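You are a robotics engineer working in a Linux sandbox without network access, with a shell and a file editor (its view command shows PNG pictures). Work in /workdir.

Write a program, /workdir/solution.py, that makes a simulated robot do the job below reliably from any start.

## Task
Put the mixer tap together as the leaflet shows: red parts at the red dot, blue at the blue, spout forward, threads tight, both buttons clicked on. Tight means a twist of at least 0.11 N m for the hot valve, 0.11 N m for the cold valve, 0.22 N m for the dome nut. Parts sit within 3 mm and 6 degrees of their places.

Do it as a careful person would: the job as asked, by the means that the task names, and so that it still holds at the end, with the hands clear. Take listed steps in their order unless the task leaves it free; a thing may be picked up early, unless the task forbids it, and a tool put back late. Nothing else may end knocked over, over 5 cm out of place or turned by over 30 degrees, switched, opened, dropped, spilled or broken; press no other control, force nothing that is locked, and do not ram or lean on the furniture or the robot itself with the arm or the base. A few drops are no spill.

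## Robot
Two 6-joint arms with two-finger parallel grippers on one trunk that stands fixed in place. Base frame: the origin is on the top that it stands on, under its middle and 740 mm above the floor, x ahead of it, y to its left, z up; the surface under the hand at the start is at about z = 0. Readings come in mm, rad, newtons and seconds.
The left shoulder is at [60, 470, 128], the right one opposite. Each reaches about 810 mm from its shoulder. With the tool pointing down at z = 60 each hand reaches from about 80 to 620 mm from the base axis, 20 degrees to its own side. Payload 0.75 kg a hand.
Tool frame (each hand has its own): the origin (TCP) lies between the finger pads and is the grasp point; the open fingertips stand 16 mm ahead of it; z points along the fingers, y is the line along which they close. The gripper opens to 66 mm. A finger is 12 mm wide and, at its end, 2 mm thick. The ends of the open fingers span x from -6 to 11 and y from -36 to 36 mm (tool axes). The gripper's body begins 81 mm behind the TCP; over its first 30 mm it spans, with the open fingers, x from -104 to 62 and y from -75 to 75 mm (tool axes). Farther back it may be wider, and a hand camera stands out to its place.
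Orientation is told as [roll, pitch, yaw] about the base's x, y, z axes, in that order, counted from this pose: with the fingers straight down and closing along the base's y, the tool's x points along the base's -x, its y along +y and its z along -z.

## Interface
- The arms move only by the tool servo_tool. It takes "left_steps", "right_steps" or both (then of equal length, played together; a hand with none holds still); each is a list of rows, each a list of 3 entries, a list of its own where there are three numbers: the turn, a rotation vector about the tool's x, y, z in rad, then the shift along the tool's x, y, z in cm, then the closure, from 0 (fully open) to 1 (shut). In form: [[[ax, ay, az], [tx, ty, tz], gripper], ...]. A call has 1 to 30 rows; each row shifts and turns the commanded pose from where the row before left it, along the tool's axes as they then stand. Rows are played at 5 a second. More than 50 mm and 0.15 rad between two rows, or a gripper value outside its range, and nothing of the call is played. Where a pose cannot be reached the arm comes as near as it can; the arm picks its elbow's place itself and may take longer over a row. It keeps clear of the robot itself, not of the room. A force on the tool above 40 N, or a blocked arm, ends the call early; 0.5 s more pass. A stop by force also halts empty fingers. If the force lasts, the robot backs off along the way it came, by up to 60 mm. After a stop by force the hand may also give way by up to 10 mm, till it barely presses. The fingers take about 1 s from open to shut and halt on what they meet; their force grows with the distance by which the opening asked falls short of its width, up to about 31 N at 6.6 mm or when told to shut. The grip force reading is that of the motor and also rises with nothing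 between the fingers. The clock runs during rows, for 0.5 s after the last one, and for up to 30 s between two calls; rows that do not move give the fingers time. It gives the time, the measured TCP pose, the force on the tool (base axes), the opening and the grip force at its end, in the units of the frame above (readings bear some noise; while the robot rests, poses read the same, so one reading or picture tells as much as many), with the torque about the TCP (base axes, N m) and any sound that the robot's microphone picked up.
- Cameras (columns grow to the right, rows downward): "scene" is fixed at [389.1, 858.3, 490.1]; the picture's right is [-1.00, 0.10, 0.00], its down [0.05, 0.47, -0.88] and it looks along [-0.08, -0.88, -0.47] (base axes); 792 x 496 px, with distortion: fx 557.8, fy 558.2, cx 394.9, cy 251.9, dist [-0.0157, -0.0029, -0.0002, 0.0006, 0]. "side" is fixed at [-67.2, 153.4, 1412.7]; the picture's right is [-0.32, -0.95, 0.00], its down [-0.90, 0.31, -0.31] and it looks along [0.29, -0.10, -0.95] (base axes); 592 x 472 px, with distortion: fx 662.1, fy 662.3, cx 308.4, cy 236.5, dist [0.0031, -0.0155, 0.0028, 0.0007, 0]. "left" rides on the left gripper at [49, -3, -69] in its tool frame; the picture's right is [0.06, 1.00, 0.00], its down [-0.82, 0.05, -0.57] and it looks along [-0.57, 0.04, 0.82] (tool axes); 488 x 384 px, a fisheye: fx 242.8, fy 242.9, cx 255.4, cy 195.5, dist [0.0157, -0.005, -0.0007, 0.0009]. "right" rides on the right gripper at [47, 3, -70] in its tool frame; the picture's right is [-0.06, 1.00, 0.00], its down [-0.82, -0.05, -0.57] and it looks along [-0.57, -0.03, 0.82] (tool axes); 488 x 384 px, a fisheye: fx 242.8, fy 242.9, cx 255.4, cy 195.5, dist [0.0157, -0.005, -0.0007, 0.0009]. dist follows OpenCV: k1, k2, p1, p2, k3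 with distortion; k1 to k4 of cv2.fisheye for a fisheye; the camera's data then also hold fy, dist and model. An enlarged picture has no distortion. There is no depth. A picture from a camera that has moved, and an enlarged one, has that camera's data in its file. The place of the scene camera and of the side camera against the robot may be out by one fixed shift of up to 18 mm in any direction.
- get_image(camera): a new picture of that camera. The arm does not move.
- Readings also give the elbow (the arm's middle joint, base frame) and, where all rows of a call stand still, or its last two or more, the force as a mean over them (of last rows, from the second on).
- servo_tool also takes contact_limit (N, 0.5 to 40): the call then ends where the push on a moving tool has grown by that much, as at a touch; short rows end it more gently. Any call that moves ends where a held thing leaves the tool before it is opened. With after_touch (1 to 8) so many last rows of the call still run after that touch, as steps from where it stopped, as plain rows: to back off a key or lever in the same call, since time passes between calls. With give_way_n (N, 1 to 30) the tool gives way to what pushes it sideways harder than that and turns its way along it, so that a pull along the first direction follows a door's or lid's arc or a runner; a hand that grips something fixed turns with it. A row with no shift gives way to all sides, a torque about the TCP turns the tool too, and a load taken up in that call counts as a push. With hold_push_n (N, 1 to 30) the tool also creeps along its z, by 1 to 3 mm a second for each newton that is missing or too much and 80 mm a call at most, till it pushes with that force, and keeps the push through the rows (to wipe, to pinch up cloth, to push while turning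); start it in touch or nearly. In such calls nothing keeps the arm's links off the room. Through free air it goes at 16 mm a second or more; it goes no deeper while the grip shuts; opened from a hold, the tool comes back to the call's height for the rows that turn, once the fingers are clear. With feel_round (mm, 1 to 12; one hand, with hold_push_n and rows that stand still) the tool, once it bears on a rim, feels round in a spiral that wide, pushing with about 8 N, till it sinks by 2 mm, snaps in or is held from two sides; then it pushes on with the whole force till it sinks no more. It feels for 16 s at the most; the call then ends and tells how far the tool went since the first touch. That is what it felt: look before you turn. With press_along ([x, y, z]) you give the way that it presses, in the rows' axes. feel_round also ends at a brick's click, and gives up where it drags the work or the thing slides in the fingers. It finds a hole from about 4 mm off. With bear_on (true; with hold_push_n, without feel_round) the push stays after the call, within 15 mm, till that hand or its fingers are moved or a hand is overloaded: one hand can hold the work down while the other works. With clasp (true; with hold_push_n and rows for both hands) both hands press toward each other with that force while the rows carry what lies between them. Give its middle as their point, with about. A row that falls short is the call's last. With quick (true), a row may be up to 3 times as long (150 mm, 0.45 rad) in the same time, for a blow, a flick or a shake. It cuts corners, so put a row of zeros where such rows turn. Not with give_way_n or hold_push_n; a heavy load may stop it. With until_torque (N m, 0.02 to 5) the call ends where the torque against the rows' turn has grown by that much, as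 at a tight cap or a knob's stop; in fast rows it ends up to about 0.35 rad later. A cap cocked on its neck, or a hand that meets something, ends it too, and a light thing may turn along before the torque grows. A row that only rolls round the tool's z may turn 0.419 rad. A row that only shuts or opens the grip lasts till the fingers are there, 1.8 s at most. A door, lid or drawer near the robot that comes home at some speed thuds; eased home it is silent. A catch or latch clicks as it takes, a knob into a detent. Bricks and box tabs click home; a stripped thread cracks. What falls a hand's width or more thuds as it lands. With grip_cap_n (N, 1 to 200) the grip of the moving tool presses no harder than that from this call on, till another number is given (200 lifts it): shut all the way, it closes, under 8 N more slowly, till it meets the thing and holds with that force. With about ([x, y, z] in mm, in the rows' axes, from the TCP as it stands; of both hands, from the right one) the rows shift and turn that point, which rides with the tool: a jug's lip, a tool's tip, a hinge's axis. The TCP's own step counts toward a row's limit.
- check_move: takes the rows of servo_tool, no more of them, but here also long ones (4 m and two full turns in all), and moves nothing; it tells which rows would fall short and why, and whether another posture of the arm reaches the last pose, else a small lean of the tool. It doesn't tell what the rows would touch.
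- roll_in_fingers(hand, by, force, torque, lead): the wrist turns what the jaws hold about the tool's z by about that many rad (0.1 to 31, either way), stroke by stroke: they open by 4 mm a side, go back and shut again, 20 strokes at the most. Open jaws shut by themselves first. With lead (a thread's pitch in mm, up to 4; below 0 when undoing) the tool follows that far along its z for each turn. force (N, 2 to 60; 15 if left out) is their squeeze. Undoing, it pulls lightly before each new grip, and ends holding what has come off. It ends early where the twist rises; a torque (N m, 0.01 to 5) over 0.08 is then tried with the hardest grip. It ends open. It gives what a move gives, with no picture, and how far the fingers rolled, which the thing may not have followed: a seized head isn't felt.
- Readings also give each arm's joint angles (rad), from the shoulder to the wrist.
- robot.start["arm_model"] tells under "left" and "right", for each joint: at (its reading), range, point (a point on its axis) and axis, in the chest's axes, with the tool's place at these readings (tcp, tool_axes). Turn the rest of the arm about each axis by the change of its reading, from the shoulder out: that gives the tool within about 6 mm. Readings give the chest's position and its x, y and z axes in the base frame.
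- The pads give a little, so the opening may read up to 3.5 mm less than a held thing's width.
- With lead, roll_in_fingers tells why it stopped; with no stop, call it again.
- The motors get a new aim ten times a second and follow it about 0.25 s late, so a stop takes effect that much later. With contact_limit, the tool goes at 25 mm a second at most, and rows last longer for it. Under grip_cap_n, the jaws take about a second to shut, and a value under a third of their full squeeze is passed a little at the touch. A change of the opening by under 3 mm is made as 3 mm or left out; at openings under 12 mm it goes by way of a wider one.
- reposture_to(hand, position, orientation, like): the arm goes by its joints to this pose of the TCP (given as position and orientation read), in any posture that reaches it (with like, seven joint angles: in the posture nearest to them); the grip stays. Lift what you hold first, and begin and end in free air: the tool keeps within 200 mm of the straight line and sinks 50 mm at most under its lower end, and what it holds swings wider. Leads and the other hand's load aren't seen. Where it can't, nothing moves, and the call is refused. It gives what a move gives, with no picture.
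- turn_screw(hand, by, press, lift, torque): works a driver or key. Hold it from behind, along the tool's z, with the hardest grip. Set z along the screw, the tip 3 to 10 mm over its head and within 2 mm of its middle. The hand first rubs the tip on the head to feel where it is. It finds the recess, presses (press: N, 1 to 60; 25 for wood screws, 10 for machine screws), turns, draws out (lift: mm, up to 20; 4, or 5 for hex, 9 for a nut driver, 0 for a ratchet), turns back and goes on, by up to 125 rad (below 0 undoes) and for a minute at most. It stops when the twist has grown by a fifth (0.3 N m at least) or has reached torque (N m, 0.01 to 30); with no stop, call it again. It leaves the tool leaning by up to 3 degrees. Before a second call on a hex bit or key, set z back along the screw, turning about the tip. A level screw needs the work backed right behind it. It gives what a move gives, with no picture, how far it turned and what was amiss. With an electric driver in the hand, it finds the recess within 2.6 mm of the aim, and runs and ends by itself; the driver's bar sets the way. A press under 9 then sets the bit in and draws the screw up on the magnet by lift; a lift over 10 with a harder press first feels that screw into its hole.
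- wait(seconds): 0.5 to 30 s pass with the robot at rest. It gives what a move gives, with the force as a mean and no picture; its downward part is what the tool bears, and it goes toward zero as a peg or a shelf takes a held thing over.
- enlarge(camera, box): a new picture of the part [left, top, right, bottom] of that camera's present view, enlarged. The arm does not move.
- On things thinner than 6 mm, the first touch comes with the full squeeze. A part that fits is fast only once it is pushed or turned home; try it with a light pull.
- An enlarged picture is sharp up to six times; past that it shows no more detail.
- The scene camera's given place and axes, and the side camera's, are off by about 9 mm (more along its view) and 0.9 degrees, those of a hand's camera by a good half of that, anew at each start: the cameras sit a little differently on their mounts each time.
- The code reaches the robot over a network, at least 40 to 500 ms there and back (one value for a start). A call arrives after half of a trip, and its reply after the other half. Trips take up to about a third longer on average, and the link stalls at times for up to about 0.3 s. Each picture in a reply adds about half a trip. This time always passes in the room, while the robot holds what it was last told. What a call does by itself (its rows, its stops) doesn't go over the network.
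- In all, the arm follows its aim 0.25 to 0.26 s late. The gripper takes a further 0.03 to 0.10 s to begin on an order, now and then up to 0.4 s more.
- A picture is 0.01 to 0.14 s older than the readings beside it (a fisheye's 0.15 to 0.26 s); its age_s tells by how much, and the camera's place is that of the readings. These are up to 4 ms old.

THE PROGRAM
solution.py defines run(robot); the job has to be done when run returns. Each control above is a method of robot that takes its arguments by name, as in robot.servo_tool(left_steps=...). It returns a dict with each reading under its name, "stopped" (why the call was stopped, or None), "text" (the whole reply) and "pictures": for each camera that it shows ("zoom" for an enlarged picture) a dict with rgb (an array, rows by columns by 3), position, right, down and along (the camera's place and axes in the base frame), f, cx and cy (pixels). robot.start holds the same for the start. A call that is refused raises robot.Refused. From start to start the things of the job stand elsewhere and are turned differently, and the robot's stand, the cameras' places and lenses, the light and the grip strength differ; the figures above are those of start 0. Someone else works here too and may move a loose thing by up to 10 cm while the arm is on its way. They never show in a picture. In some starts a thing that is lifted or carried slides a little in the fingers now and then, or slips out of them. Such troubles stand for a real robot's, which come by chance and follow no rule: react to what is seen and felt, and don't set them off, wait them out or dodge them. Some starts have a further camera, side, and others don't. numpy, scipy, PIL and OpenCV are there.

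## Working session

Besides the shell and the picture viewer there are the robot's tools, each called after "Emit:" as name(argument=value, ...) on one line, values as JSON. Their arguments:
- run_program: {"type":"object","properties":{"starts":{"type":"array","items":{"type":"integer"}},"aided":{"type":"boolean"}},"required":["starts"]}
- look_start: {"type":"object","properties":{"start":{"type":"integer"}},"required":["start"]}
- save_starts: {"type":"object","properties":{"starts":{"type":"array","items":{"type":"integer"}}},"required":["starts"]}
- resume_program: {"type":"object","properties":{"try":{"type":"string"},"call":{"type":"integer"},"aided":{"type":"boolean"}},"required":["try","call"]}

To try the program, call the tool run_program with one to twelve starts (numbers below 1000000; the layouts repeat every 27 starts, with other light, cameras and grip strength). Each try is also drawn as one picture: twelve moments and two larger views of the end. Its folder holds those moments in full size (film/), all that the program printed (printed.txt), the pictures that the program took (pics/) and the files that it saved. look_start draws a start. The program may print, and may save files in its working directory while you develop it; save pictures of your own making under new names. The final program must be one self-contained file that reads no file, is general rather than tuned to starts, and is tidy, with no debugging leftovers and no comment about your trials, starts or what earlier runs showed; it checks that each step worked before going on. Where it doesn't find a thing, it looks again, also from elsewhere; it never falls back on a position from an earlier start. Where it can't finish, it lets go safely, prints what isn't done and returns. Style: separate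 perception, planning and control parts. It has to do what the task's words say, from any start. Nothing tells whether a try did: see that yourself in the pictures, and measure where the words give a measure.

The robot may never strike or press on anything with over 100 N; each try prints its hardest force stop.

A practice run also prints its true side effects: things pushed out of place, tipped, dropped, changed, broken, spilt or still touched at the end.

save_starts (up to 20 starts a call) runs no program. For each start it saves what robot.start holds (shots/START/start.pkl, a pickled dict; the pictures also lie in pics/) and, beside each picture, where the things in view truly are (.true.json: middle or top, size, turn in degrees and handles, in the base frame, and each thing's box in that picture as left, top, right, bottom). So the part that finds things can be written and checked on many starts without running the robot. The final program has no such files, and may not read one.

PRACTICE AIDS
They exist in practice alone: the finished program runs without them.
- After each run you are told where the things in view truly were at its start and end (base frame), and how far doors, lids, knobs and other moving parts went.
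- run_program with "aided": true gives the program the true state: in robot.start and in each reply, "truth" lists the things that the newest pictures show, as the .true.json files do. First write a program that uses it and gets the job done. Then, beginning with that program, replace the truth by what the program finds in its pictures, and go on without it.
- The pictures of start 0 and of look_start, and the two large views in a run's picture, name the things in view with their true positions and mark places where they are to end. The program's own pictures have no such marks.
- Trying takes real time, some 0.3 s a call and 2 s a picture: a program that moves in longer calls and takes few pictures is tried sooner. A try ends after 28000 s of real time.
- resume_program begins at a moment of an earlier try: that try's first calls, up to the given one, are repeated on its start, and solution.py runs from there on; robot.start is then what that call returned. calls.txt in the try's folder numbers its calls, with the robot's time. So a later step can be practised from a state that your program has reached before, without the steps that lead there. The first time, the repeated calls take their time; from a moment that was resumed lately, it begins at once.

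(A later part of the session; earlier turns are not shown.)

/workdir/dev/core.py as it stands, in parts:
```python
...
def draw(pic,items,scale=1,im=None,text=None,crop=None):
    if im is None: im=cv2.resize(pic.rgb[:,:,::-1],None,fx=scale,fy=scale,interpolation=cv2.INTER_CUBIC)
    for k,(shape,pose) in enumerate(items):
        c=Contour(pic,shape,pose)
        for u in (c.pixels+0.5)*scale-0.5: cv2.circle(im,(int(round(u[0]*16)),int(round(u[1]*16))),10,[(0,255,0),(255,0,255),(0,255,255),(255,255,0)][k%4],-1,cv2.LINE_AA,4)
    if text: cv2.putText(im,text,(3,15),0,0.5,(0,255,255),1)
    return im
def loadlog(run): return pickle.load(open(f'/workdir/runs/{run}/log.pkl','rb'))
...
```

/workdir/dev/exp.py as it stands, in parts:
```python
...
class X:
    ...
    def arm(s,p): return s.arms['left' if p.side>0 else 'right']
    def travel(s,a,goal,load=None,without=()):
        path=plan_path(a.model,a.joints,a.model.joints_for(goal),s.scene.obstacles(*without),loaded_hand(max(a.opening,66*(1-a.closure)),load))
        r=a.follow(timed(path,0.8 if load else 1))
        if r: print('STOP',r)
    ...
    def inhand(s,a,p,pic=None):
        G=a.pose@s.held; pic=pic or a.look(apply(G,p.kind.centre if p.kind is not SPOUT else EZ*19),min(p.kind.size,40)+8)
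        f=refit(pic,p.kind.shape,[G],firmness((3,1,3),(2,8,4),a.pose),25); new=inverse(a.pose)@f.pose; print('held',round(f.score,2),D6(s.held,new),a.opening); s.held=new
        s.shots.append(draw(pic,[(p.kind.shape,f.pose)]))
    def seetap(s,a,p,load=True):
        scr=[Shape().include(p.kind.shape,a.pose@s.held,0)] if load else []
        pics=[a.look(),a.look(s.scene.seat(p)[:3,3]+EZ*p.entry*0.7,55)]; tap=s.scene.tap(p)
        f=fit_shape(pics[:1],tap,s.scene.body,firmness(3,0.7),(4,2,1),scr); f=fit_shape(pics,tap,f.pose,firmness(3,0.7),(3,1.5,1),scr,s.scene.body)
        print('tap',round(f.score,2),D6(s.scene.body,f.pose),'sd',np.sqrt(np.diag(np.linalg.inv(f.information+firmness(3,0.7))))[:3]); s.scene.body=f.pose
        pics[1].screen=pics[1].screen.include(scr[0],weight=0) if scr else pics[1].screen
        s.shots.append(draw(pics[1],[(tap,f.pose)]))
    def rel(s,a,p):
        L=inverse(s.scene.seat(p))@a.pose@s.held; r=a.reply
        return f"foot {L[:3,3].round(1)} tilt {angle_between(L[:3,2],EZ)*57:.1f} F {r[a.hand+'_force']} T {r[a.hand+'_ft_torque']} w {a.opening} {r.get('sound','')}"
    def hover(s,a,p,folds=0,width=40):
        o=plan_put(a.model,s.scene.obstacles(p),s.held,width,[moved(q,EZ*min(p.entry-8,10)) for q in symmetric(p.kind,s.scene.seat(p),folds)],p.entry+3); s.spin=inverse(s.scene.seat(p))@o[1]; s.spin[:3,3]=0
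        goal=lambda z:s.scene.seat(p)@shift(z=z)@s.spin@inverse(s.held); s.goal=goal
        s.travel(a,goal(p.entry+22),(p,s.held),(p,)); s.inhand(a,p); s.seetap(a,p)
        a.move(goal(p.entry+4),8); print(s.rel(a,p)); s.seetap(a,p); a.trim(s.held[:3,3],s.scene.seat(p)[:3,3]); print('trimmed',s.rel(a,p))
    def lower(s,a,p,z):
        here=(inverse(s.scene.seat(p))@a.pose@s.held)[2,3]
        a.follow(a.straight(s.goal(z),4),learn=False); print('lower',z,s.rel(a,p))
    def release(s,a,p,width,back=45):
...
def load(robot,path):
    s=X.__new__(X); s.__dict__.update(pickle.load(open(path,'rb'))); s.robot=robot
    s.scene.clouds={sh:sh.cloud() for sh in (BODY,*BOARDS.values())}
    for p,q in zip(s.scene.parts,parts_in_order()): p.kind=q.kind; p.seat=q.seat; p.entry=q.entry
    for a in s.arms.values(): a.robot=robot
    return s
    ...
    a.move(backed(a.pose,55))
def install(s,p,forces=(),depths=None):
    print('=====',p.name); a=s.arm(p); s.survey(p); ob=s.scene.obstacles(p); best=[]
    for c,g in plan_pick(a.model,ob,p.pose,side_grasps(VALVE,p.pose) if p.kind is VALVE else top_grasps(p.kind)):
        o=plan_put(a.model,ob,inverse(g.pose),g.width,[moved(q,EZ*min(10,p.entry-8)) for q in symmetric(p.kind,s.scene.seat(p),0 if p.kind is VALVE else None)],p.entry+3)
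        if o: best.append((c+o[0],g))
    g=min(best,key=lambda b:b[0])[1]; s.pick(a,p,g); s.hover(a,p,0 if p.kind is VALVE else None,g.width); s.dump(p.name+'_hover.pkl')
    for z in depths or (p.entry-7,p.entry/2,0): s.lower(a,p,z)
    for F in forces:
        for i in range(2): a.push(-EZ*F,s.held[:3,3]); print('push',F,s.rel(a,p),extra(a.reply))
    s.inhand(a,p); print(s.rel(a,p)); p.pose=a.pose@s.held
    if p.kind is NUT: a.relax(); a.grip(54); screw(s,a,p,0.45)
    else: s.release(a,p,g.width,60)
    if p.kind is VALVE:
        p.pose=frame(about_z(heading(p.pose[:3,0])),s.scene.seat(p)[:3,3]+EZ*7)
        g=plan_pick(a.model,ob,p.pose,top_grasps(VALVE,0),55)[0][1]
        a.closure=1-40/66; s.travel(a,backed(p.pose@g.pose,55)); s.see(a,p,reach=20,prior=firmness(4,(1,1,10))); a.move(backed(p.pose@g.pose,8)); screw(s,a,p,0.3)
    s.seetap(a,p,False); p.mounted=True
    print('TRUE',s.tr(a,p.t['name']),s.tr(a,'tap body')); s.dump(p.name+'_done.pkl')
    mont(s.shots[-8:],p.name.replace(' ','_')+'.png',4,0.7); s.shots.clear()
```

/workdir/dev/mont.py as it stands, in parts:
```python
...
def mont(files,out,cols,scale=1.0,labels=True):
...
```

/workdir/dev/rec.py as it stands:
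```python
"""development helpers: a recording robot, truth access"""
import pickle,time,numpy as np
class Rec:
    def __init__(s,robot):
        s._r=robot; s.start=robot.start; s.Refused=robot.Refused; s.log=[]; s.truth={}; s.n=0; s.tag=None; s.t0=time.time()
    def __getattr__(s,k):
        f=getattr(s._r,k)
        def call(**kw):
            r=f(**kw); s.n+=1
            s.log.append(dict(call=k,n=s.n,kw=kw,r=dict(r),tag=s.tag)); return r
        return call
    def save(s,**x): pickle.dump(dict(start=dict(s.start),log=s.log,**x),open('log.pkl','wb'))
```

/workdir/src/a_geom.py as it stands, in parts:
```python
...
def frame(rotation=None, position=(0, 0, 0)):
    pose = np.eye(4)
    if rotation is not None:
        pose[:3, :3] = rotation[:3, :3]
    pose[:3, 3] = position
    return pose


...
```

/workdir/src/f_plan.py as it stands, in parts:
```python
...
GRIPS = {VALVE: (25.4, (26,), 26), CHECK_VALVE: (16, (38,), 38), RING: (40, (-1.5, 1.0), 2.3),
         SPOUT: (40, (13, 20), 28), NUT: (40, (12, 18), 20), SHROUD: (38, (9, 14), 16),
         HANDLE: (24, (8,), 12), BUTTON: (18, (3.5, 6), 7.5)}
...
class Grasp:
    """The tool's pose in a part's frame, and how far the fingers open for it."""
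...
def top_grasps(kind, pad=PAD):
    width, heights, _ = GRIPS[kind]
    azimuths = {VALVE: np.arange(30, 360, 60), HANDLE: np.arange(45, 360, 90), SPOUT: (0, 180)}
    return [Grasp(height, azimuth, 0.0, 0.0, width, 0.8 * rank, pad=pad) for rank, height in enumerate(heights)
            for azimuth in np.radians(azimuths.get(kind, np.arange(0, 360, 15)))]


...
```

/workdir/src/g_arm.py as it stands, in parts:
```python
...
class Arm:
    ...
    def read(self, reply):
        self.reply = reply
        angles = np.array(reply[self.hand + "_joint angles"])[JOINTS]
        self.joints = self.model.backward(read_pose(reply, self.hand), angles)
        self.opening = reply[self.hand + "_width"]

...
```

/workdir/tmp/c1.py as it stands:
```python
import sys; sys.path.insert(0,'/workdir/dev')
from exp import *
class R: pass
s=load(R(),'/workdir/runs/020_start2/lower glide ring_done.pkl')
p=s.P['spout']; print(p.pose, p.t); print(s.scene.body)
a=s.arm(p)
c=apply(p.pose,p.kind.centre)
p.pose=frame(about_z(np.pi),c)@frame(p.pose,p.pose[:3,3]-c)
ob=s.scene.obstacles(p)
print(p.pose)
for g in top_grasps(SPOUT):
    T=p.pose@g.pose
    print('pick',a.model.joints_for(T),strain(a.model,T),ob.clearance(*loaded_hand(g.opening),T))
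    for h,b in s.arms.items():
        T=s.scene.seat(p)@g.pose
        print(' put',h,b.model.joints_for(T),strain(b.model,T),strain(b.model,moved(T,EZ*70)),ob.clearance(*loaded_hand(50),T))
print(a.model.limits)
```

Emit:
resume_program(try="020_start2", call=181, aided=true)

```text
start 2: the program ran to its end; ended at 564 s after 257 calls; force stops 4, the hardest at 42 N; side effects: none; picture: runs/021_start2/film.png
truly, at the start (base frame, mm): tap body middle [274.0, 25.0, 68.0], turned -137.0 degrees; valve shroud middle [331.0, 452.0, 22.0], turned 38.0 degrees; cross handle middle [226.0, 278.0, 18.0], turned 28.0 degrees; glide ring middle [443.0, 384.0, 19.0], turned -90.0 degrees; valve shroud middle [344.0, -243.0, 22.0], turned -175.0 degrees; cross handle middle [193.0, -171.0, 18.0], turned -19.0 degrees; glide ring middle [427.0, -290.0, 19.0], turned -85.0 degrees; check valve middle [378.0, 262.0, 32.0], turned -59.0 degrees; swivel spout middle [290.0, -346.0, 51.0], turned -85.0 degrees; hot valve middle [330.0, 301.0, 19.0], turned 103.0 degrees; hot button middle [256.0, 434.0, 15.0], turned 32.0 degrees; cold valve middle [285.0, -234.0, 19.0], turned 145.0 degrees; cold button middle [168.0, -337.0, 15.0], turned -46.0 degrees; dome nut middle [434.0, 446.0, 25.0], turned 72.0 degrees; drying board middle [319.0, -263.0, 21.0], turned -85.0 degrees; drying board middle [338.0, 348.0, 10.0], turned -90.0 degrees
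truly, at the end (base frame, mm): tap body middle [275.0, 39.0, 68.0], turned -136.0 degrees; valve shroud middle [344.0, 97.0, 125.0], turned 11.0 degrees; cross handle middle [220.0, 105.0, 10.0], turned -95.0 degrees; glide ring middle [274.0, 39.0, 78.0], turned -123.0 degrees; valve shroud middle [357.0, -222.0, 22.0], turned -179.0 degrees; cross handle middle [192.0, -170.0, 18.0], turned -19.0 degrees; glide ring middle [148.0, 32.0, 3.0], turned 139.0 degrees; check valve middle [275.0, 38.0, 124.0], turned -112.0 degrees; swivel spout middle [349.0, 19.0, 47.0], turned -56.0 degrees; hot valve middle [340.0, 101.0, 99.0], turned 30.0 degrees; hot button middle [376.0, 210.0, 7.0], turned -102.0 degrees; cold valve middle [284.0, -233.0, 19.0], turned 143.0 degrees; cold button middle [168.0, -336.0, 15.0], turned -46.0 degrees; dome nut middle [158.0, 284.0, 20.0], turned 8.0 degrees; leaflet middle [615.0, 20.0, 133.0], turned -90.0 degrees; drying board middle [338.0, 348.0, 10.0], turned -90.0 degrees
.2 -5.3  5.1  0.4] 24.0
foot [-3.   4.4 33.6] tilt 9.5 F [-0.6, -1.7, 34.6] T [0.14, -0.15, -0.03] w 24.0 
tap 0.46 [ 0.1  0.6  1.   0.1  0.1 -0.1] sd [0.21 0.18 0.42]
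TRUE [([220.0, 105.0, 10.0], -95.0, 180), ([192.0, -170.0, 18.0], -19.0, 0)] [([275.0, 39.0, 68.0], -136.0, 0)]
dumped hot handle_done.pkl at call 402
===== hot button
see hot button 0.87 [-4.7  0.9 -2.5  0.3  0.5  0. ]
see hot button 0.86 [ 1.5 -0.9 -0.  -0.1  0.1 -0.1]
at grasp [-1.5  1.2 -0.1  0.   0.3 -0.6]
closed 16.8 32.9 [-0.7  1.   1.2 -0.1 -0.  -0.6]
held 0.89 [-0.8 -0.8 -0.7 -0.3 -0.2 -0. ] 16.8
tap 0.44 [ 0.5  0.8 -1.  -0.  -0.2  0. ] sd [0.17 0.15 0.26]
foot [-2.7  0.2 15.4] tilt 0.8 F [4.4, -6.1, 6.6] T [0.18, 0.06, -0.03] w 16.8 
tap 0.45 [-0.  -0.2  0.   0.1  0.1 -0. ] sd [0.17 0.15 0.24]
trimmed foot [-0.3 -0.3 15.8] tilt 0.5 F [2.4, -4.1, 2.9] T [-0.11, -0.26, -0.01] w 16.8 
dumped hot button_hover.pkl at call 419
lower 0.20000000000000018 foot [-1.7  0.1 15.1] tilt 1.6 F [-1.1, 0.9, 24.1] T [0.28, 0.1, 0.03] w 16.8 
lower 3.6 foot [-1.7 -0.  15. ] tilt 1.6 F [-4.2, 5.1, 14.6] T [-0.03, -0.18, 0.02] w 16.8 
lower 0 foot [-1.8 -0.1 15.1] tilt 2.0 F [1.7, -1.0, 22.0] T [0.24, 0.02, 0.0] w 16.8 
push 5 foot [-1.7 -0.2 15.1] tilt 2.1 F [3.3, -3.8, 15.4] T [0.07, 0.13, -0.02] w 16.8  stops so far: 4, the hardest at 42 N
push 5 foot [-1.6 -0.3 15.1] tilt 2.1 F [0.4, -1.3, 12.3] T [0.04, 0.03, -0.04] w 16.8  stops so far: 4, the hardest at 42 N
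push 10 foot [-1.6 -0.3 15. ] tilt 2.0 F [1.0, -2.3, 17.4] T [0.03, -0.07, -0.02] w 16.8  stops so far: 4, the hardest at 42 N
push 10 foot [-1.5 -0.2 15.1] tilt 2.0 F [3.1, -3.7, 18.3] T [0.1, 0.07, -0.03] w 16.8  stops so far: 4, the hardest at 42 N
push 20 foot [-0.7 -0.3 13.9] tilt 1.9 F [-2.3, 1.8, 21.3] T [-0.19, -0.11, 0.05] w 17.0  stops so far: 4, the hardest at 42 N
push 20 foot [-0.2 -0.1 13.4] tilt 1.9 F [0.3, -1.5, 25.7] T [0.04, 0.0, -0.03] w 17.0  stops so far: 4, the hardest at 42 N
push 30 foot [1.8 1.1 8.4] tilt 1.6 F [0.6, -1.6, 32.7] T [0.17, 0.04, 0.0] w 17.2  stops so far: 4, the hardest at 42 N
push 30 foot [2.2 1.3 8.1] tilt 1.7 F [-0.3, -1.9, 34.8] T [0.12, -0.04, -0.01] w 17.0  stops so far: 4, the hardest at 42 N
held 0.31 [ 1.2  0.1 -3.8 -0.2 -1.9  0. ] 17.0
foot [ 3.4  1.3 11.9] tilt 3.3 F [-0.3, -1.9, 34.8] T [0.12, -0.04, -0.01] w 17.0 
tap 0.42 [-0.5  0.3  1.1  0.5  0.3 -0.1] sd [0.18 0.15 0.3 ]
TRUE [([376.0, 210.0, 7.0], -102.0, 180)] [([275.0, 39.0, 68.0], -136.0, 0)]
dumped hot button_done.pkl at call 438
```

```bash
cd /workdir; head -75 runs/021_start2/printed.txt | cut -c1-220
```

```text
===== spout
see spout 0.76 [ 138.3   11.7   -1.2   -1.4    0.1 -179.5]
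see spout 0.87 [ 8.8 -0.9 -4.7 -1.1 -7.7  1.2]
at grasp [-0.1 -2.7  0.4  0.  -0.1  0.1]
closed 39.6 32.5 [-0.  -2.2  0.8 -0.2 -0.2 -0.1]
held 0.16 [-1.4  2.8  3.2 -1.6  3.9 -2.2] 39.4
tap 0.64 [ 0.9  0.3 -0.3  0.2  0.1 -0. ] sd [0.13 0.14 0.22]
foot [-21.2  -8.6  75. ] tilt 2.0 F [4.0, -8.1, 13.4] T [-0.09, 0.11, 0.17] w 39.4 
tap 0.62 [-0.5 -0.4 -0.1  0.  -0.1  0. ] sd [0.13 0.13 0.2 ]
trimmed foot [ 2.8  1.7 60.2] tilt 1.9 F [4.7, -0.7, 3.2] T [0.18, -0.2, 0.02] w 38.4 
dumped spout_hover.pkl at call 207
lower 48.6 foot [ 6.4  1.2 57.6] tilt 1.3 F [5.5, 4.3, 16.2] T [-0.15, -0.04, -0.04] w 38.4 
lower 27.8 foot [10.1 -0.6 45.6] tilt 3.1 F [7.0, 9.4, 19.8] T [-0.06, -0.3, 0.01] w 38.6 
lower 0 foot [19.6 -0.4 13.4] tilt 3.2 F [2.4, 6.5, 19.9] T [0.16, -0.41, 0.1] w 33.2 
push 5 foot [19.5 -0.2 13.4] tilt 3.3 F [7.4, 2.8, 20.8] T [-0.22, -0.07, 0.05] w 33.2  
push 5 foot [19.6 -0.2 13.3] tilt 3.3 F [5.9, 2.6, 20.4] T [-0.3, -0.09, 0.08] w 33.2  
push 10 foot [24.  -0.1  6.1] tilt 3.6 F [8.0, 9.0, 15.9] T [-0.4, -0.01, 0.23] w 31.4  
push 10 foot [29.2 -0.  -4.6] tilt 3.8 F [11.4, 14.5, 16.9] T [-0.71, 0.11, 0.27] w 28.8  
push 20 foot [31.4 -0.2 -9.1] tilt 4.0 F [9.8, 13.3, 34.8] T [-0.61, -0.36, 0.17] w 27.2  
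push 20 foot [ 32.1  -0.6 -11.6] tilt 4.6 F [5.3, 1.5, 33.3] T [-0.51, -0.36, 0.11] w 26.8  
push 30 foot [ 33.3   0.  -19.2] tilt 4.3 F [6.3, 2.7, 36.2] T [-0.88, -0.2, 0.25] w 25.6  
push 30 foot [ 33.8  -0.4 -23. ] tilt 4.3 F [1.8, 4.9, -0.5] T [-0.11, 0.07, 0.11] w 25.2  stopped in row 3 (right hand): the force on the tool passed its limit at 40 N (the readingstops so far: 1, the hardest at 40 N
held 0.17 [ 0.4  0.1 -0.7  0.3 -0.2  0.3] 25.2
foot [ 34.3  -0.4 -22.3] tilt 4.0 F [1.8, 4.9, -0.5] T [-0.11, 0.07, 0.11] w 25.2 
tap 0.5 [-1.4  0.1  1.4  0.  -0.   0.1] sd [0.36 0.37 0.39]
TRUE [([269.0, -35.0, 93.0], 170.0, 150)] [([272.0, 27.0, 68.0], -136.0, 0)]
dumped spout_done.pkl at call 226
===== upper glide ring
see upper glide ring 0.8 [-1.2  1.2 -2.8 -0.2  0.9  0.1]
see upper glide ring 0.91 [ 0.3 -0.1  1.   0.1  0.1 -0.1]
at grasp [ 0.5 -1.9  1.1 -0.2 -0.2  0.3]
closed 37.6 33.0 [ 0.8 -1.4  2.4 -0.3 -0.4  0.6]
held 0.72 [-0.2  2.3  0.5  0.6 -2.   0.1] 37.6
tap 0.42 [-1.1  1.1 -1.4 -0.4  0.7  0.1] sd [0.23 0.25 0.38]
foot [ 1.7 -0.4 48.8] tilt 3.1 F [0.4, 0.8, 26.3] T [-0.48, -0.03, -0.06] w 37.8 
tap 0.47 [-0.5 -0.2 -0.5  0.1  0.   0.1] sd [0.22 0.24 0.34]
trimmed foot [-0.1 -2.1 37.6] tilt 1.7 F [11.4, 22.4, 18.3] T [0.01, -0.2, -0.06] w 37.6 
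dumped upper glide ring_hover.pkl at call 250
lower 10.600000000000001 foot [ 1.9 -4.3 33.7] tilt 3.2 F [4.3, 8.6, 32.1] T [-0.18, 0.0, 0.03] w 37.6 
lower 8.8 foot [ 1.6 -6.4 29.7] tilt 3.4 F [0.6, 1.7, -0.6] T [-0.18, 0.07, -0.03] w 36.0 
lower 0 foot [ 2.1 -8.4 25.9] tilt 4.3 F [-1.7, -1.5, -3.0] T [0.02, -0.06, -0.01] w 36.0 
held 0.27 [ 3.6  0.6  1.9  0.7  4.  -0.1] 36.0
foot [ 1.9 -4.8 23.9] tilt 0.6 F [-1.7, -1.5, -3.0] T [0.02, -0.06, -0.01] w 36.0 
tap 0.56 [-0.7 -1.4 -1.6 -0.2 -0.2 -0.4] sd [0.16 0.17 0.27]
TRUE [([273.0, 26.0, 78.0], -123.0, 0), ([257.0, 82.0, 41.0], -91.0, 180)] [([272.0, 27.0, 68.0], -136.0, 0)]
dumped upper glide ring_done.pkl at call 261
===== dome nut
see dome nut 0.8 [-2.8  1.5 -2.9 -0.   0.3 -0.1]
see dome nut 0.86 [-0.2 -0.7 -0.1  0.1  0.3 -0. ]
at grasp [-1.   1.6  0.2 -0.1  0.  -0.1]
closed 38.0 32.7 [-1.1  1.7  0.7 -0.   0.1 -0.2]
held 0.83 [-0.4 -1.6 -0.8 -0.6 -0.1 -0. ] 38.0
tap 0.56 [ 2.8  0.2  1.9  0.2 -0.4  0.2] sd [0.13 0.13 0.22]
foot [-5.9  0.5 39.9] tilt 3.4 F [0.9, -1.3, 30.3] T [0.29, -0.2, 0.03] w 38.4 
tap 0.47 [-0.  -0.1 -0.8  0.  -0.2 -0. ] sd [0.14 0.15 0.23]
trimmed foot [ 1.4 -2.  33.9] tilt 1.5 F [-1.3, 5.3, 18.3] T [0.07, -0.37, 0.02] w 38.0 
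dumped dome nut_hover.pkl at call 285
lower 5.6 foot [ 3.4 -1.2 11.3] tilt 0.2 F [-2.9, 7.8, 33.7] T [0.33, 0.07, -0.03] w 36.8 
lower 6.3 foot [ 3.4 -1.2 11.4] tilt 0.4 F [-5.0, 13.9, 27.8] T [0.31, 0.02, -0.09] w 36.8 
lower 0 foot [ 3.4 -1.2 11.2] tilt 0.3 F [-4.2, 10.5, 38.2] T [0.42, -0.12, -0.02] w 36.8 
push 5 foot [ 3.5 -1.3 11.1] tilt 0.2 F [-1.3, 3.4, 28.4] T [-0.12, -0.29, 0.04] w 37.0  stops so far: 3, the hardest at 40 N
push 5 foot [ 3.7 -1.2 10.9] tilt 0.2 F [-1.3, 3.1, 25.0] T [-0.13, -0.25, 0.02] w 36.8  stops so far: 3, the hardest at 40 N
held 0.26 [-1.2  1.3 -1.3 -1.6 -2.9 -0.4] 36.8
foot [ 2.2 -2.2 12.2] tilt 3.4 F [-1.3, 3.1, 25.0] T [-0.13, -0.25, 0.02] w 36.8 
see dome nut 0.24 [-1.1  2.1  0.4  1.6 -0.1  5.1]
grip [-2.3  0.5 18.3 -1.2 -0.1  0.2] 24.4
   -1.77 142.3 [0.1, 0.1, 0.0] stopped in row 3 (left hand): the held thing left the tool; the commanded pose is now the stops so far: 3, the hardest at 40 N
-1.74 L6 T0.02 z142.3 w0.0 stops so far: 3, the hardest at 40 N | -1.71 L7 T-0.01 z142.2 w0.0 stops so far: 3, the hardest at 40 N | -1.68 L5 T0.01 z142.3 w0.0 stops so far: 3, the hardest at 40 N | -1.65 L7 T0.01 z142.3
turned 0.7 [([158.0, 284.0, 20.0], 8.0, 90)] [([275.0, 39.0, 68.0], -136.0, 0)]
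tap 0.12 [-0.9  5.6 -2.5  0.7  0.2 -1. ] sd [0.39 0.32 0.51]
TRUE [([158.0, 284.0, 20.0], 8.0, 90)] [([275.0, 39.0, 68.0], -136.0, 0)]
dumped dome nut_done.pkl at call 325
===== hot shroud
see hot shroud 0.75 [-4.9  1.6 -2.8  0.3  0.5  0.3]
see hot shroud 0.84 [ 1.7 -1.2  0.1 -0.1 -0.1 -0.2]
```

View /workdir/runs/021_start2/spout.png

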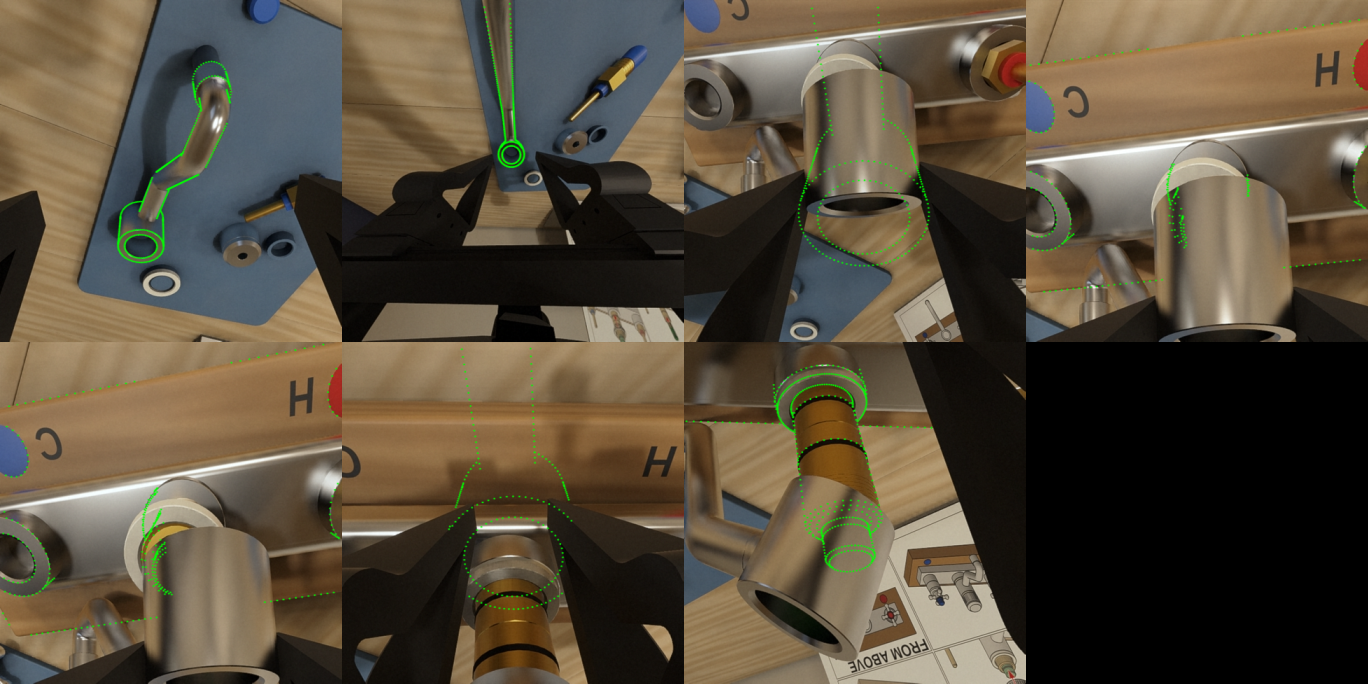

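```bash
cd /workdir; sed -i 's/SPOUT: (40, (13, 20), 28)/SPOUT: (40, (28.5,), 28)/; s/SPOUT: (0, 180)}/SPOUT: (90, 270)}/' src/f_plan.py
python - <<'E'
import re
s=open('/workdir/dev/exp.py').read()
s=s.replace("s.travel(a,goal(p.entry+22),(p,s.held),(p,)); s.inhand(a,p); s.seetap(a,p)","s.travel(a,goal(p.entry+22),(p,s.held),(p,)); f=s.inhand(a,p); assert f.score>0.4; s.seetap(a,p)")
s=s.replace("        s.shots.append(draw(pic,[(p.kind.shape,f.pose)]))\n    def seetap","        s.shots.append(draw(pic,[(p.kind.shape,f.pose)])); return f\n    def seetap")
s=s.replace("print('lower',z,s.rel(a,p))","print('lower',z,s.rel(a,p)); assert a.reply[a.hand+'_force'][2]<22")
open('/workdir/dev/exp.py','w').write(s)
E
python tmp/c1.py | tail -14
```

```text
 [   0.      0.      1.      8.4 ]
 [   0.      0.      0.      1.  ]]
pick [0.38 0.08 2.08 0.02 1.   1.89] 0.5333374533739204 16.9000000000041
 put left [ 1.09  0.49  1.21  0.08  1.47 -1.29] 0.24877012183403832 0.24866694527776273 11.150000000022331
 put right [ 1.14  0.71  0.82  0.03  1.64 -2.75] 1.634103031205847 None 11.150000000022331
pick [ 0.39  0.09  2.08  0.02  1.   -1.25] 0.2335184157600333 16.9000000000041
 put left [1.08 0.48 1.22 0.08 1.47 1.85] 0.5137893119072893 0.5139376495985682 11.150000000022345
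 put right [1.14 0.73 0.79 0.03 1.65 0.39] 0.03596354051886063 None 11.150000000022345
[[-3.05  3.05]
 [-1.82  1.22]
 [ 0.03  3.11]
 [-3.05  3.05]
 [-1.83  2.2 ]
 [-3.05  3.05]]
```

Emit:
resume_program(try="020_start2", call=181, aided=true)

```text
start 2: the program crashed; ended at 265 s after 4 calls; force stops 0; side effects: none; picture: runs/022_start2/film.png
truly, at the start (base frame, mm): tap body middle [274.0, 25.0, 68.0], turned -137.0 degrees; valve shroud middle [331.0, 452.0, 22.0], turned 38.0 degrees; cross handle middle [226.0, 278.0, 18.0], turned 28.0 degrees; glide ring middle [443.0, 384.0, 19.0], turned -90.0 degrees; valve shroud middle [344.0, -243.0, 22.0], turned -175.0 degrees; cross handle middle [193.0, -171.0, 18.0], turned -19.0 degrees; glide ring middle [427.0, -290.0, 19.0], turned -85.0 degrees; check valve middle [378.0, 262.0, 32.0], turned -59.0 degrees; swivel spout middle [290.0, -346.0, 51.0], turned -85.0 degrees; hot valve middle [330.0, 301.0, 19.0], turned 103.0 degrees; hot button middle [256.0, 434.0, 15.0], turned 32.0 degrees; cold valve middle [285.0, -234.0, 19.0], turned 145.0 degrees; cold button middle [168.0, -337.0, 15.0], turned -46.0 degrees; dome nut middle [434.0, 446.0, 25.0], turned 72.0 degrees; drying board middle [319.0, -263.0, 21.0], turned -85.0 degrees; drying board middle [338.0, 348.0, 10.0], turned -90.0 degrees
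truly, at the end (base frame, mm): tap body middle [273.0, 27.0, 68.0], turned -136.0 degrees; valve shroud middle [330.0, 452.0, 22.0], turned 38.0 degrees; cross handle middle [225.0, 278.0, 18.0], turned 28.0 degrees; glide ring middle [273.0, 27.0, 130.0], turned -123.0 degrees; valve shroud middle [344.0, -243.0, 22.0], turned -175.0 degrees; cross handle middle [193.0, -171.0, 18.0], turned -19.0 degrees; glide ring middle [427.0, -290.0, 19.0], turned -85.0 degrees; check valve middle [273.0, 28.0, 124.0], turned -93.0 degrees; swivel spout middle [290.0, -346.0, 51.0], turned -85.0 degrees; hot valve middle [338.0, 90.0, 99.0], turned 30.0 degrees; hot button middle [256.0, 434.0, 15.0], turned 32.0 degrees; cold valve middle [285.0, -234.0, 19.0], turned 145.0 degrees; cold button middle [168.0, -337.0, 15.0], turned -46.0 degrees; dome nut middle [434.0, 445.0, 25.0], turned 72.0 degrees; drying board middle [319.0, -263.0, 21.0], turned -85.0 degrees; drying board middle [338.0, 348.0, 10.0], turned -90.0 degrees
===== spout
see spout 0.75 [ 139.1   11.8   -1.3   -1.1    0.1 -179.3]
Traceback (most recent call last):
  File "solution.py", line 9, in run
    install(s,p,F,(12,5) if p.kind is VALVE else None); last=s.arm(p)
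    ~~~~~~~^^^^^^^^^^^^^^^^^^^^^^^^^^^^^^^^^^^^^^^^^^^
  File "/workdir/dev/exp.py", line 146, in install
    g=min(best,key=lambda b:b[0])[1]; s.pick(a,p,g); s.hover(a,p,0 if p.kind is VALVE else None,g.width); s.dump(p.name+'_hover.pkl')
      ~~~^^^^^^^^^^^^^^^^^^^^^^^^
ValueError: min() iterable argument is empty
```

View /workdir/runs/022_start2/film.png

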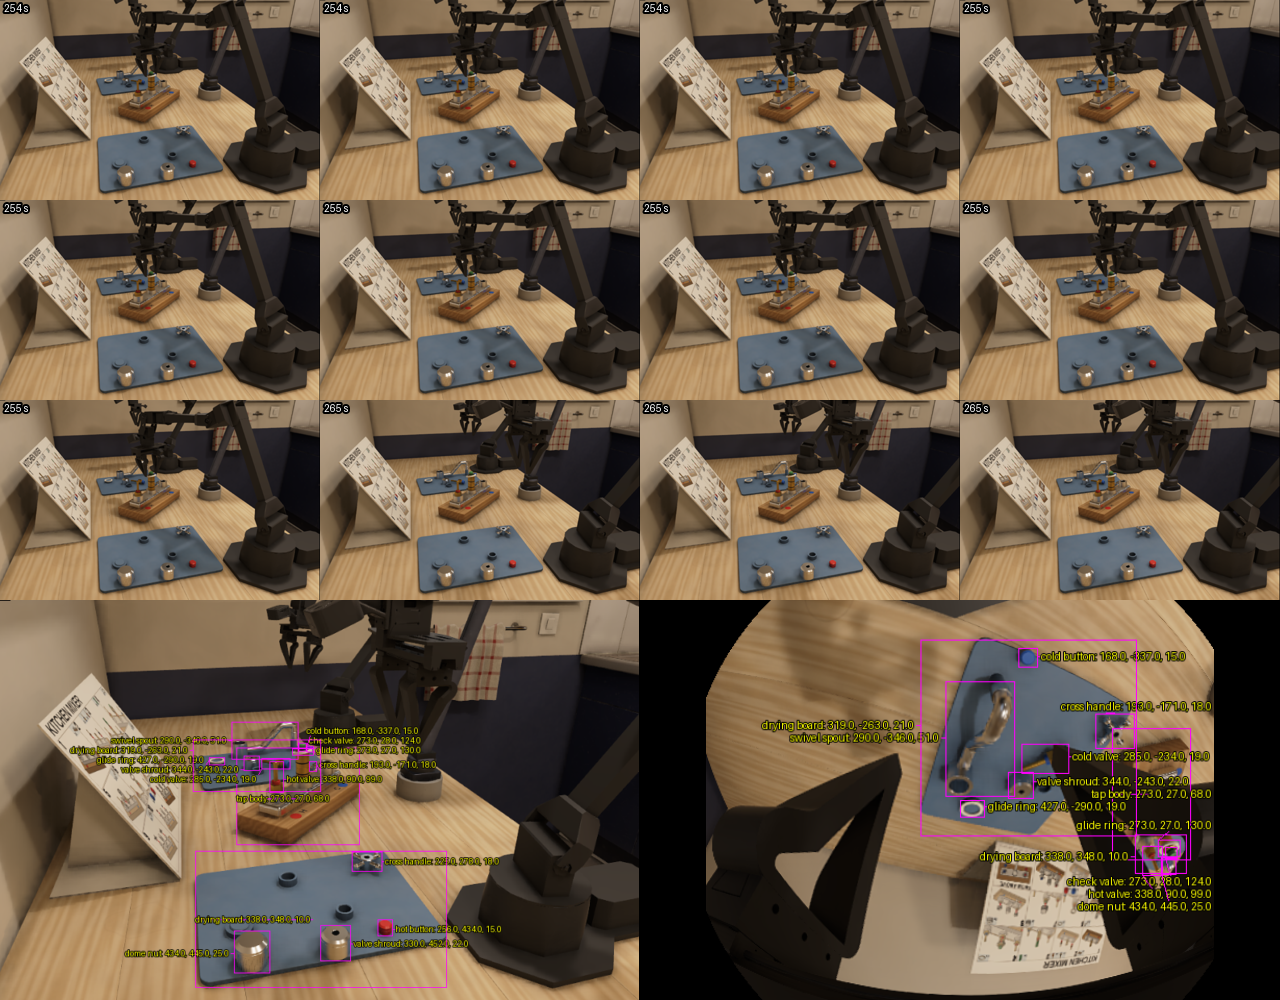

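```bash
cd /workdir; tail -12 runs/020_start2/calls.txt | cut -c1-200; tail -8 runs/022_start2/calls.txt | cut -c1-200; grep -n "dumped\|TRUE" runs/020_start2/printed.txt
```

```text
174 249.6 s enlarge
175 250.7 s servo_tool
176 251.9 s servo_tool
177 253.8 s servo_tool
178 253.9 s get_image
179 254.0 s enlarge
180 254.2 s get_image
181 254.3 s get_image
182 261.0 s servo_tool
183 262.4 s servo_tool
184 265.1 s servo_tool
185 265.1 s enlarge
178 253.9 s get_image
179 254.0 s enlarge
180 254.2 s get_image
181 254.5 s get_image
182 261.2 s servo_tool
183 262.6 s servo_tool
184 265.2 s servo_tool
185 265.3 s enlarge
11:dumped hot valve_hover.pkl at call 51
37:TRUE [([338.0, 90.0, 99.0], 30.0, 0)] [([273.0, 27.0, 68.0], -136.0, 0)]
38:dumped hot valve_done.pkl at call 116
49:dumped check valve_hover.pkl at call 134
64:TRUE [([273.0, 28.0, 124.0], -93.0, 0)] [([273.0, 27.0, 68.0], -136.0, 0)]
65:dumped check valve_done.pkl at call 153
76:dumped lower glide ring_hover.pkl at call 170
83:TRUE [([273.0, 28.0, 78.0], -121.0, 0), ([427.0, -290.0, 19.0], -85.0, 0)] [([273.0, 27.0, 68.0], -136.0, 0)]
84:dumped lower glide ring_done.pkl at call 181
```

```bash
cd /workdir; ls runs/022_start2/film runs/020_start2/film | head -40; python - <<'E'
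import cv2,glob,numpy as np
ims=[]
for r,ks in(('022_start2',(0,8,11)),('021_start2',(0,)),('020_start2',(11,))):
    fs=sorted(glob.glob(f'/workdir/runs/{r}/film/*'))
    for k in ks:
        im=cv2.imread(fs[k]); h,w=im.shape[:2]; c=im[int(h*.25):int(h*.55),int(w*.42):int(w*.62)]; ims.append(cv2.resize(c,(316,298),interpolation=cv2.INTER_CUBIC))
cv2.imwrite('/workdir/tmp/a.png',np.hstack(ims))
E
```

```text
runs/020_start2/film:
00_0s.png
01_33s.png
02_62s.png
03_84s.png
04_108s.png
05_122s.png
06_137s.png
07_160s.png
08_178s.png
09_198s.png
10_232s.png
11_265s.png

runs/022_start2/film:
00_254s.png
01_254s.png
02_254s.png
03_255s.png
04_255s.png
05_255s.png
06_255s.png
07_255s.png
08_255s.png
09_265s.png
10_265s.png
11_265s.png
```

View /workdir/tmp/a.png

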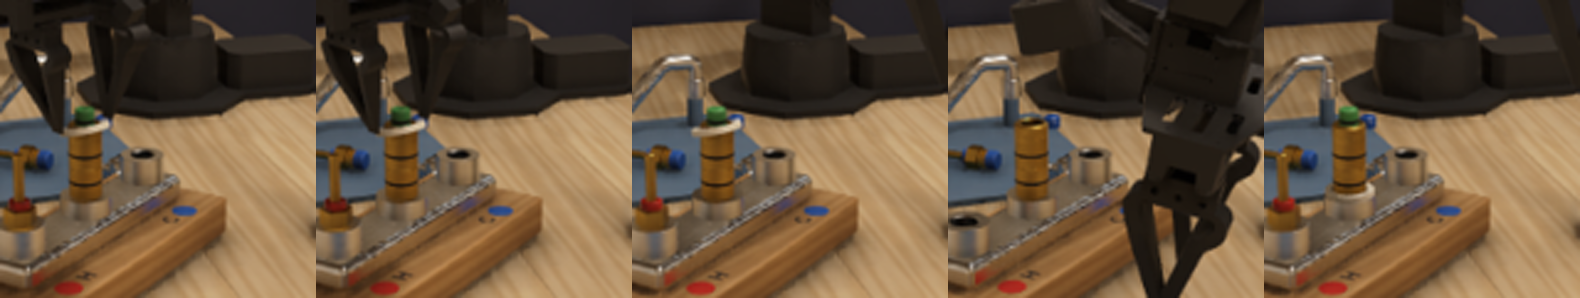

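```bash
cd /workdir; cat dev/tab.py; python - <<'E'
import json,glob
for n in range(27):
    T={}
    for f in glob.glob(f'/workdir/shots/{n}/pics/*.true.json'):
        d=json.load(open(f)); d=d['things'] if isinstance(d,dict) and 'things' in d else d
        for t in d: T[(t['name'],t['centre'][1]>0 if t['name']=='drying board' else 0)]=t
    L=T.get(('leaflet',0)); B=T[('tap body',0)]
    print(n,'leaf',L and (L['centre'],L['size'],L['yaw']),'body',B['centre'][:2],B['yaw'],'boards',[(t['centre'][:2],t['yaw']) for k,t in T.items() if k[0]=='drying board'],sorted({k[0] for k in T}-{'leaflet','tap body','drying board','valve shroud','cross handle','glide ring','check valve','swivel spout','hot valve','cold valve','hot button','cold button','dome nut'}))
E
python - <<'E'
import sys; sys.path.insert(0,'/workdir/dev')
from replay import *
d=loadlog('014_start20')
print([(e['n'],e['call'][:3],e['tag']) for e in d['log'] if e['call'] in('get_image','enlarge')][:40])
E
```

```text
import json,glob,collections
T=collections.defaultdict(list)
for s in range(27):
    seen={}
    for f in glob.glob(f'shots/{s}/pics/*.true.json'):
        for t in json.load(open(f))['things']:
            seen[(t['name'],tuple(t['centre']))]=t
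    for k,t in sorted(seen.items()):
        T[t['name']].append((s,t))
for n,l in T.items():
    print('==',n,l[0][1]['size'])
    print(' | '.join(f"{s}:{[int(c) for c in t['centre']]} y{t['yaw']:.0f} t{t['tilt']}" + (' '+str({k:v for k,v in t.items() if k not in ('name','centre','size','yaw','tilt','foot_top_z','box')}) if len(t)>7 else '') for s,t in l).replace(', ',','))
0 leaf None body [351.0, -45.0] 176.0 boards [([375.0, -345.0], -90.0), ([374.0, 298.0], -81.0)] []
1 leaf None body [397.0, -119.0] 9.0 boards [([375.0, 285.0], -90.0), ([388.0, -345.0], -88.0)] []
2 leaf None body [274.0, 25.0] -137.0 boards [([319.0, -263.0], -85.0), ([338.0, 348.0], -90.0)] []
3 leaf None body [368.0, -19.0] -45.0 boards [([368.0, 290.0], -92.0), ([390.0, -336.0], -89.0)] []
4 leaf None body [371.0, 7.0] -175.0 boards [([383.0, -366.0], -86.0), ([375.0, 285.0], -90.0)] []
5 leaf None body [316.0, -67.0] 0.0 boards [([376.0, 277.0], -89.0), ([386.0, -361.0], -90.0)] []
6 leaf None body [361.0, 76.0] -88.0 boards [([395.0, -288.0], -91.0), ([382.0, 390.0], -91.0)] []
7 leaf None body [430.0, 64.0] -95.0 boards [([384.0, -256.0], -91.0), ([353.0, 376.0], -90.0)] []
8 leaf None body [397.0, 85.0] 54.0 boards [([359.0, 394.0], -93.0), ([375.0, -245.0], -90.0)] []
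9 leaf None body [359.0, -39.0] 177.0 boards [([377.0, 298.0], -91.0), ([378.0, -327.0], -90.0)] []
10 leaf None body [351.0, -3.0] 173.0 boards [([382.0, 275.0], -89.0), ([379.0, -394.0], -86.0)] []
11 leaf None body [323.0, -25.0] -149.0 boards [([331.0, 301.0], -83.0), ([384.0, -357.0], -86.0)] []
12 leaf None body [424.0, -34.0] -112.0 boards [([375.0, 285.0], -90.0), ([379.0, -338.0], -91.0)] []
13 leaf None body [333.0, 0.0] 28.0 boards [([375.0, 285.0], -90.0), ([375.0, -345.0], -90.0)] []
14 leaf None body [254.0, 26.0] 57.0 boards [([336.0, 335.0], -92.0), ([331.0, -266.0], -88.0)] []
15 leaf None body [299.0, -29.0] 35.0 boards [([375.0, 285.0], -90.0), ([379.0, -312.0], -84.0)] []
16 leaf None body [316.0, -2.0] 165.0 boards [([306.0, -291.0], -91.0), ([330.0, 310.0], -89.0)] []
17 leaf ([657.0, -36.0, 133.0], [420.0, 193.0, 265.0], -90.0) body [339.0, -8.0] 6.0 boards [([375.0, 285.0], -90.0)] []
18 leaf None body [379.0, 88.0] -121.0 boards [([384.0, -268.0], -93.0), ([376.0, 379.0], -90.0)] []
19 leaf None body [331.0, 43.0] -165.0 boards [([356.0, -233.0], -74.0), ([383.0, 367.0], -93.0)] []
20 leaf None body [311.0, 5.0] 179.0 boards [([386.0, -241.0], -87.0), ([382.0, 322.0], -93.0)] []
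21 leaf None body [338.0, 56.0] 22.0 boards [([324.0, 343.0], -97.0), ([350.0, -288.0], -85.0)] []
22 leaf None body [341.0, -45.0] 120.0 boards [([375.0, -345.0], -90.0), ([357.0, 321.0], -83.0)] []
23 leaf None body [418.0, -43.0] -102.0 boards [([383.0, 302.0], -91.0), ([390.0, -364.0], -92.0)] []
24 leaf None body [358.0, -53.0] 11.0 boards [([381.0, -341.0], -88.0), ([355.0, 305.0], -93.0)] []
25 leaf None body [422.0, -8.0] -114.0 boards [([375.0, 285.0], -90.0), ([375.0, -345.0], -90.0)] []
26 leaf None body [315.0, -72.0] 19.0 boards [([331.0, 268.0], -83.0), ([374.0, -334.0], -89.0)] []
[(4, 'get', ('cal', 'left')), (6, 'get', ('cal', 'left')), (8, 'get', ('cal', 'left')), (10, 'get', ('cal', 'left')), (12, 'get', ('cal', 'left')), (16, 'get', ('cal', 'left')), (20, 'get', ('cal', 'right')), (22, 'get', ('cal', 'right')), (24, 'get', ('cal', 'right')), (26, 'get', ('cal', 'right')), (28, 'get', ('cal', 'right')), (31, 'get', ('cal', 'right')), (34, 'enl', None), (36, 'enl', None), (38, 'enl', None), (41, 'enl', None), (43, 'enl', None), (46, 'enl', None), (49, 'enl', None), (51, 'enl', None), (53, 'enl', None), (55, 'enl', None), (57, 'enl', None), (59, 'enl', None), (62, 'enl', None), (64, 'enl', None), (67, 'enl', None), (70, 'enl', None), (72, 'enl', None), (74, 'enl', None), (77, 'enl', None), (79, 'enl', None), (81, 'enl', None), (84, 'enl', None), (86, 'enl', None), (88, 'enl', None), (92, 'enl', None), (94, 'enl', None), (96, 'enl', None), (99, 'enl', None)]
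```

```bash
cd /workdir; python - <<'E'
s=open('/workdir/dev/exp.py').read()
s=s.replace("else top_grasps(p.kind)):\n        o=plan_put","else top_grasps(p.kind)+leaned(p.kind)):\n        o=plan_put")
s=s.replace("def install(s,p","""def leaned(kind):
    if kind is SPOUT: return [Grasp(33,az,l,4,40,0.5) for az in np.radians([90,270]) for l in np.radians([-25,25])]
    if kind is RING: return [Grasp(2.3,az,l,3,40,0.5) for az in np.radians(np.arange(0,360,30)) for l in np.radians([-20,20])]
    return []
def install(s,p""")
open('/workdir/dev/exp.py','w').write(s)
E
cat > solution.py <<'E'
import sys; sys.path.insert(0,'/workdir/dev')
from exp import *
def run(robot):
    robot=Rec(robot); robot.n=27; s=load(robot,'/workdir/runs/015_start2/s0.pkl'); last=None
    try:
        for n,F in(('lower glide ring',()),('spout',(5,10,20)),('upper glide ring',()),('dome nut',(5,)),('hot valve',()),('hot shroud',(5,)),('hot handle',(5,10,20,30)),('hot button',(5,10,20,30))):
            p=s.P[n]
            if last and last is not s.arm(p): s.travel(last,frame(TOOL_DOWN,[260,last.side*430,280]))
            install(s,p,F,(12,5) if p.kind is VALVE else None); last=s.arm(p); print('wall',time.time()-robot.t0)
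    finally:
        robot.save()
        if s.shots: mont(s.shots[-8:],'shots.png',4,0.7)
import time
E
```

```text
(no output)
```

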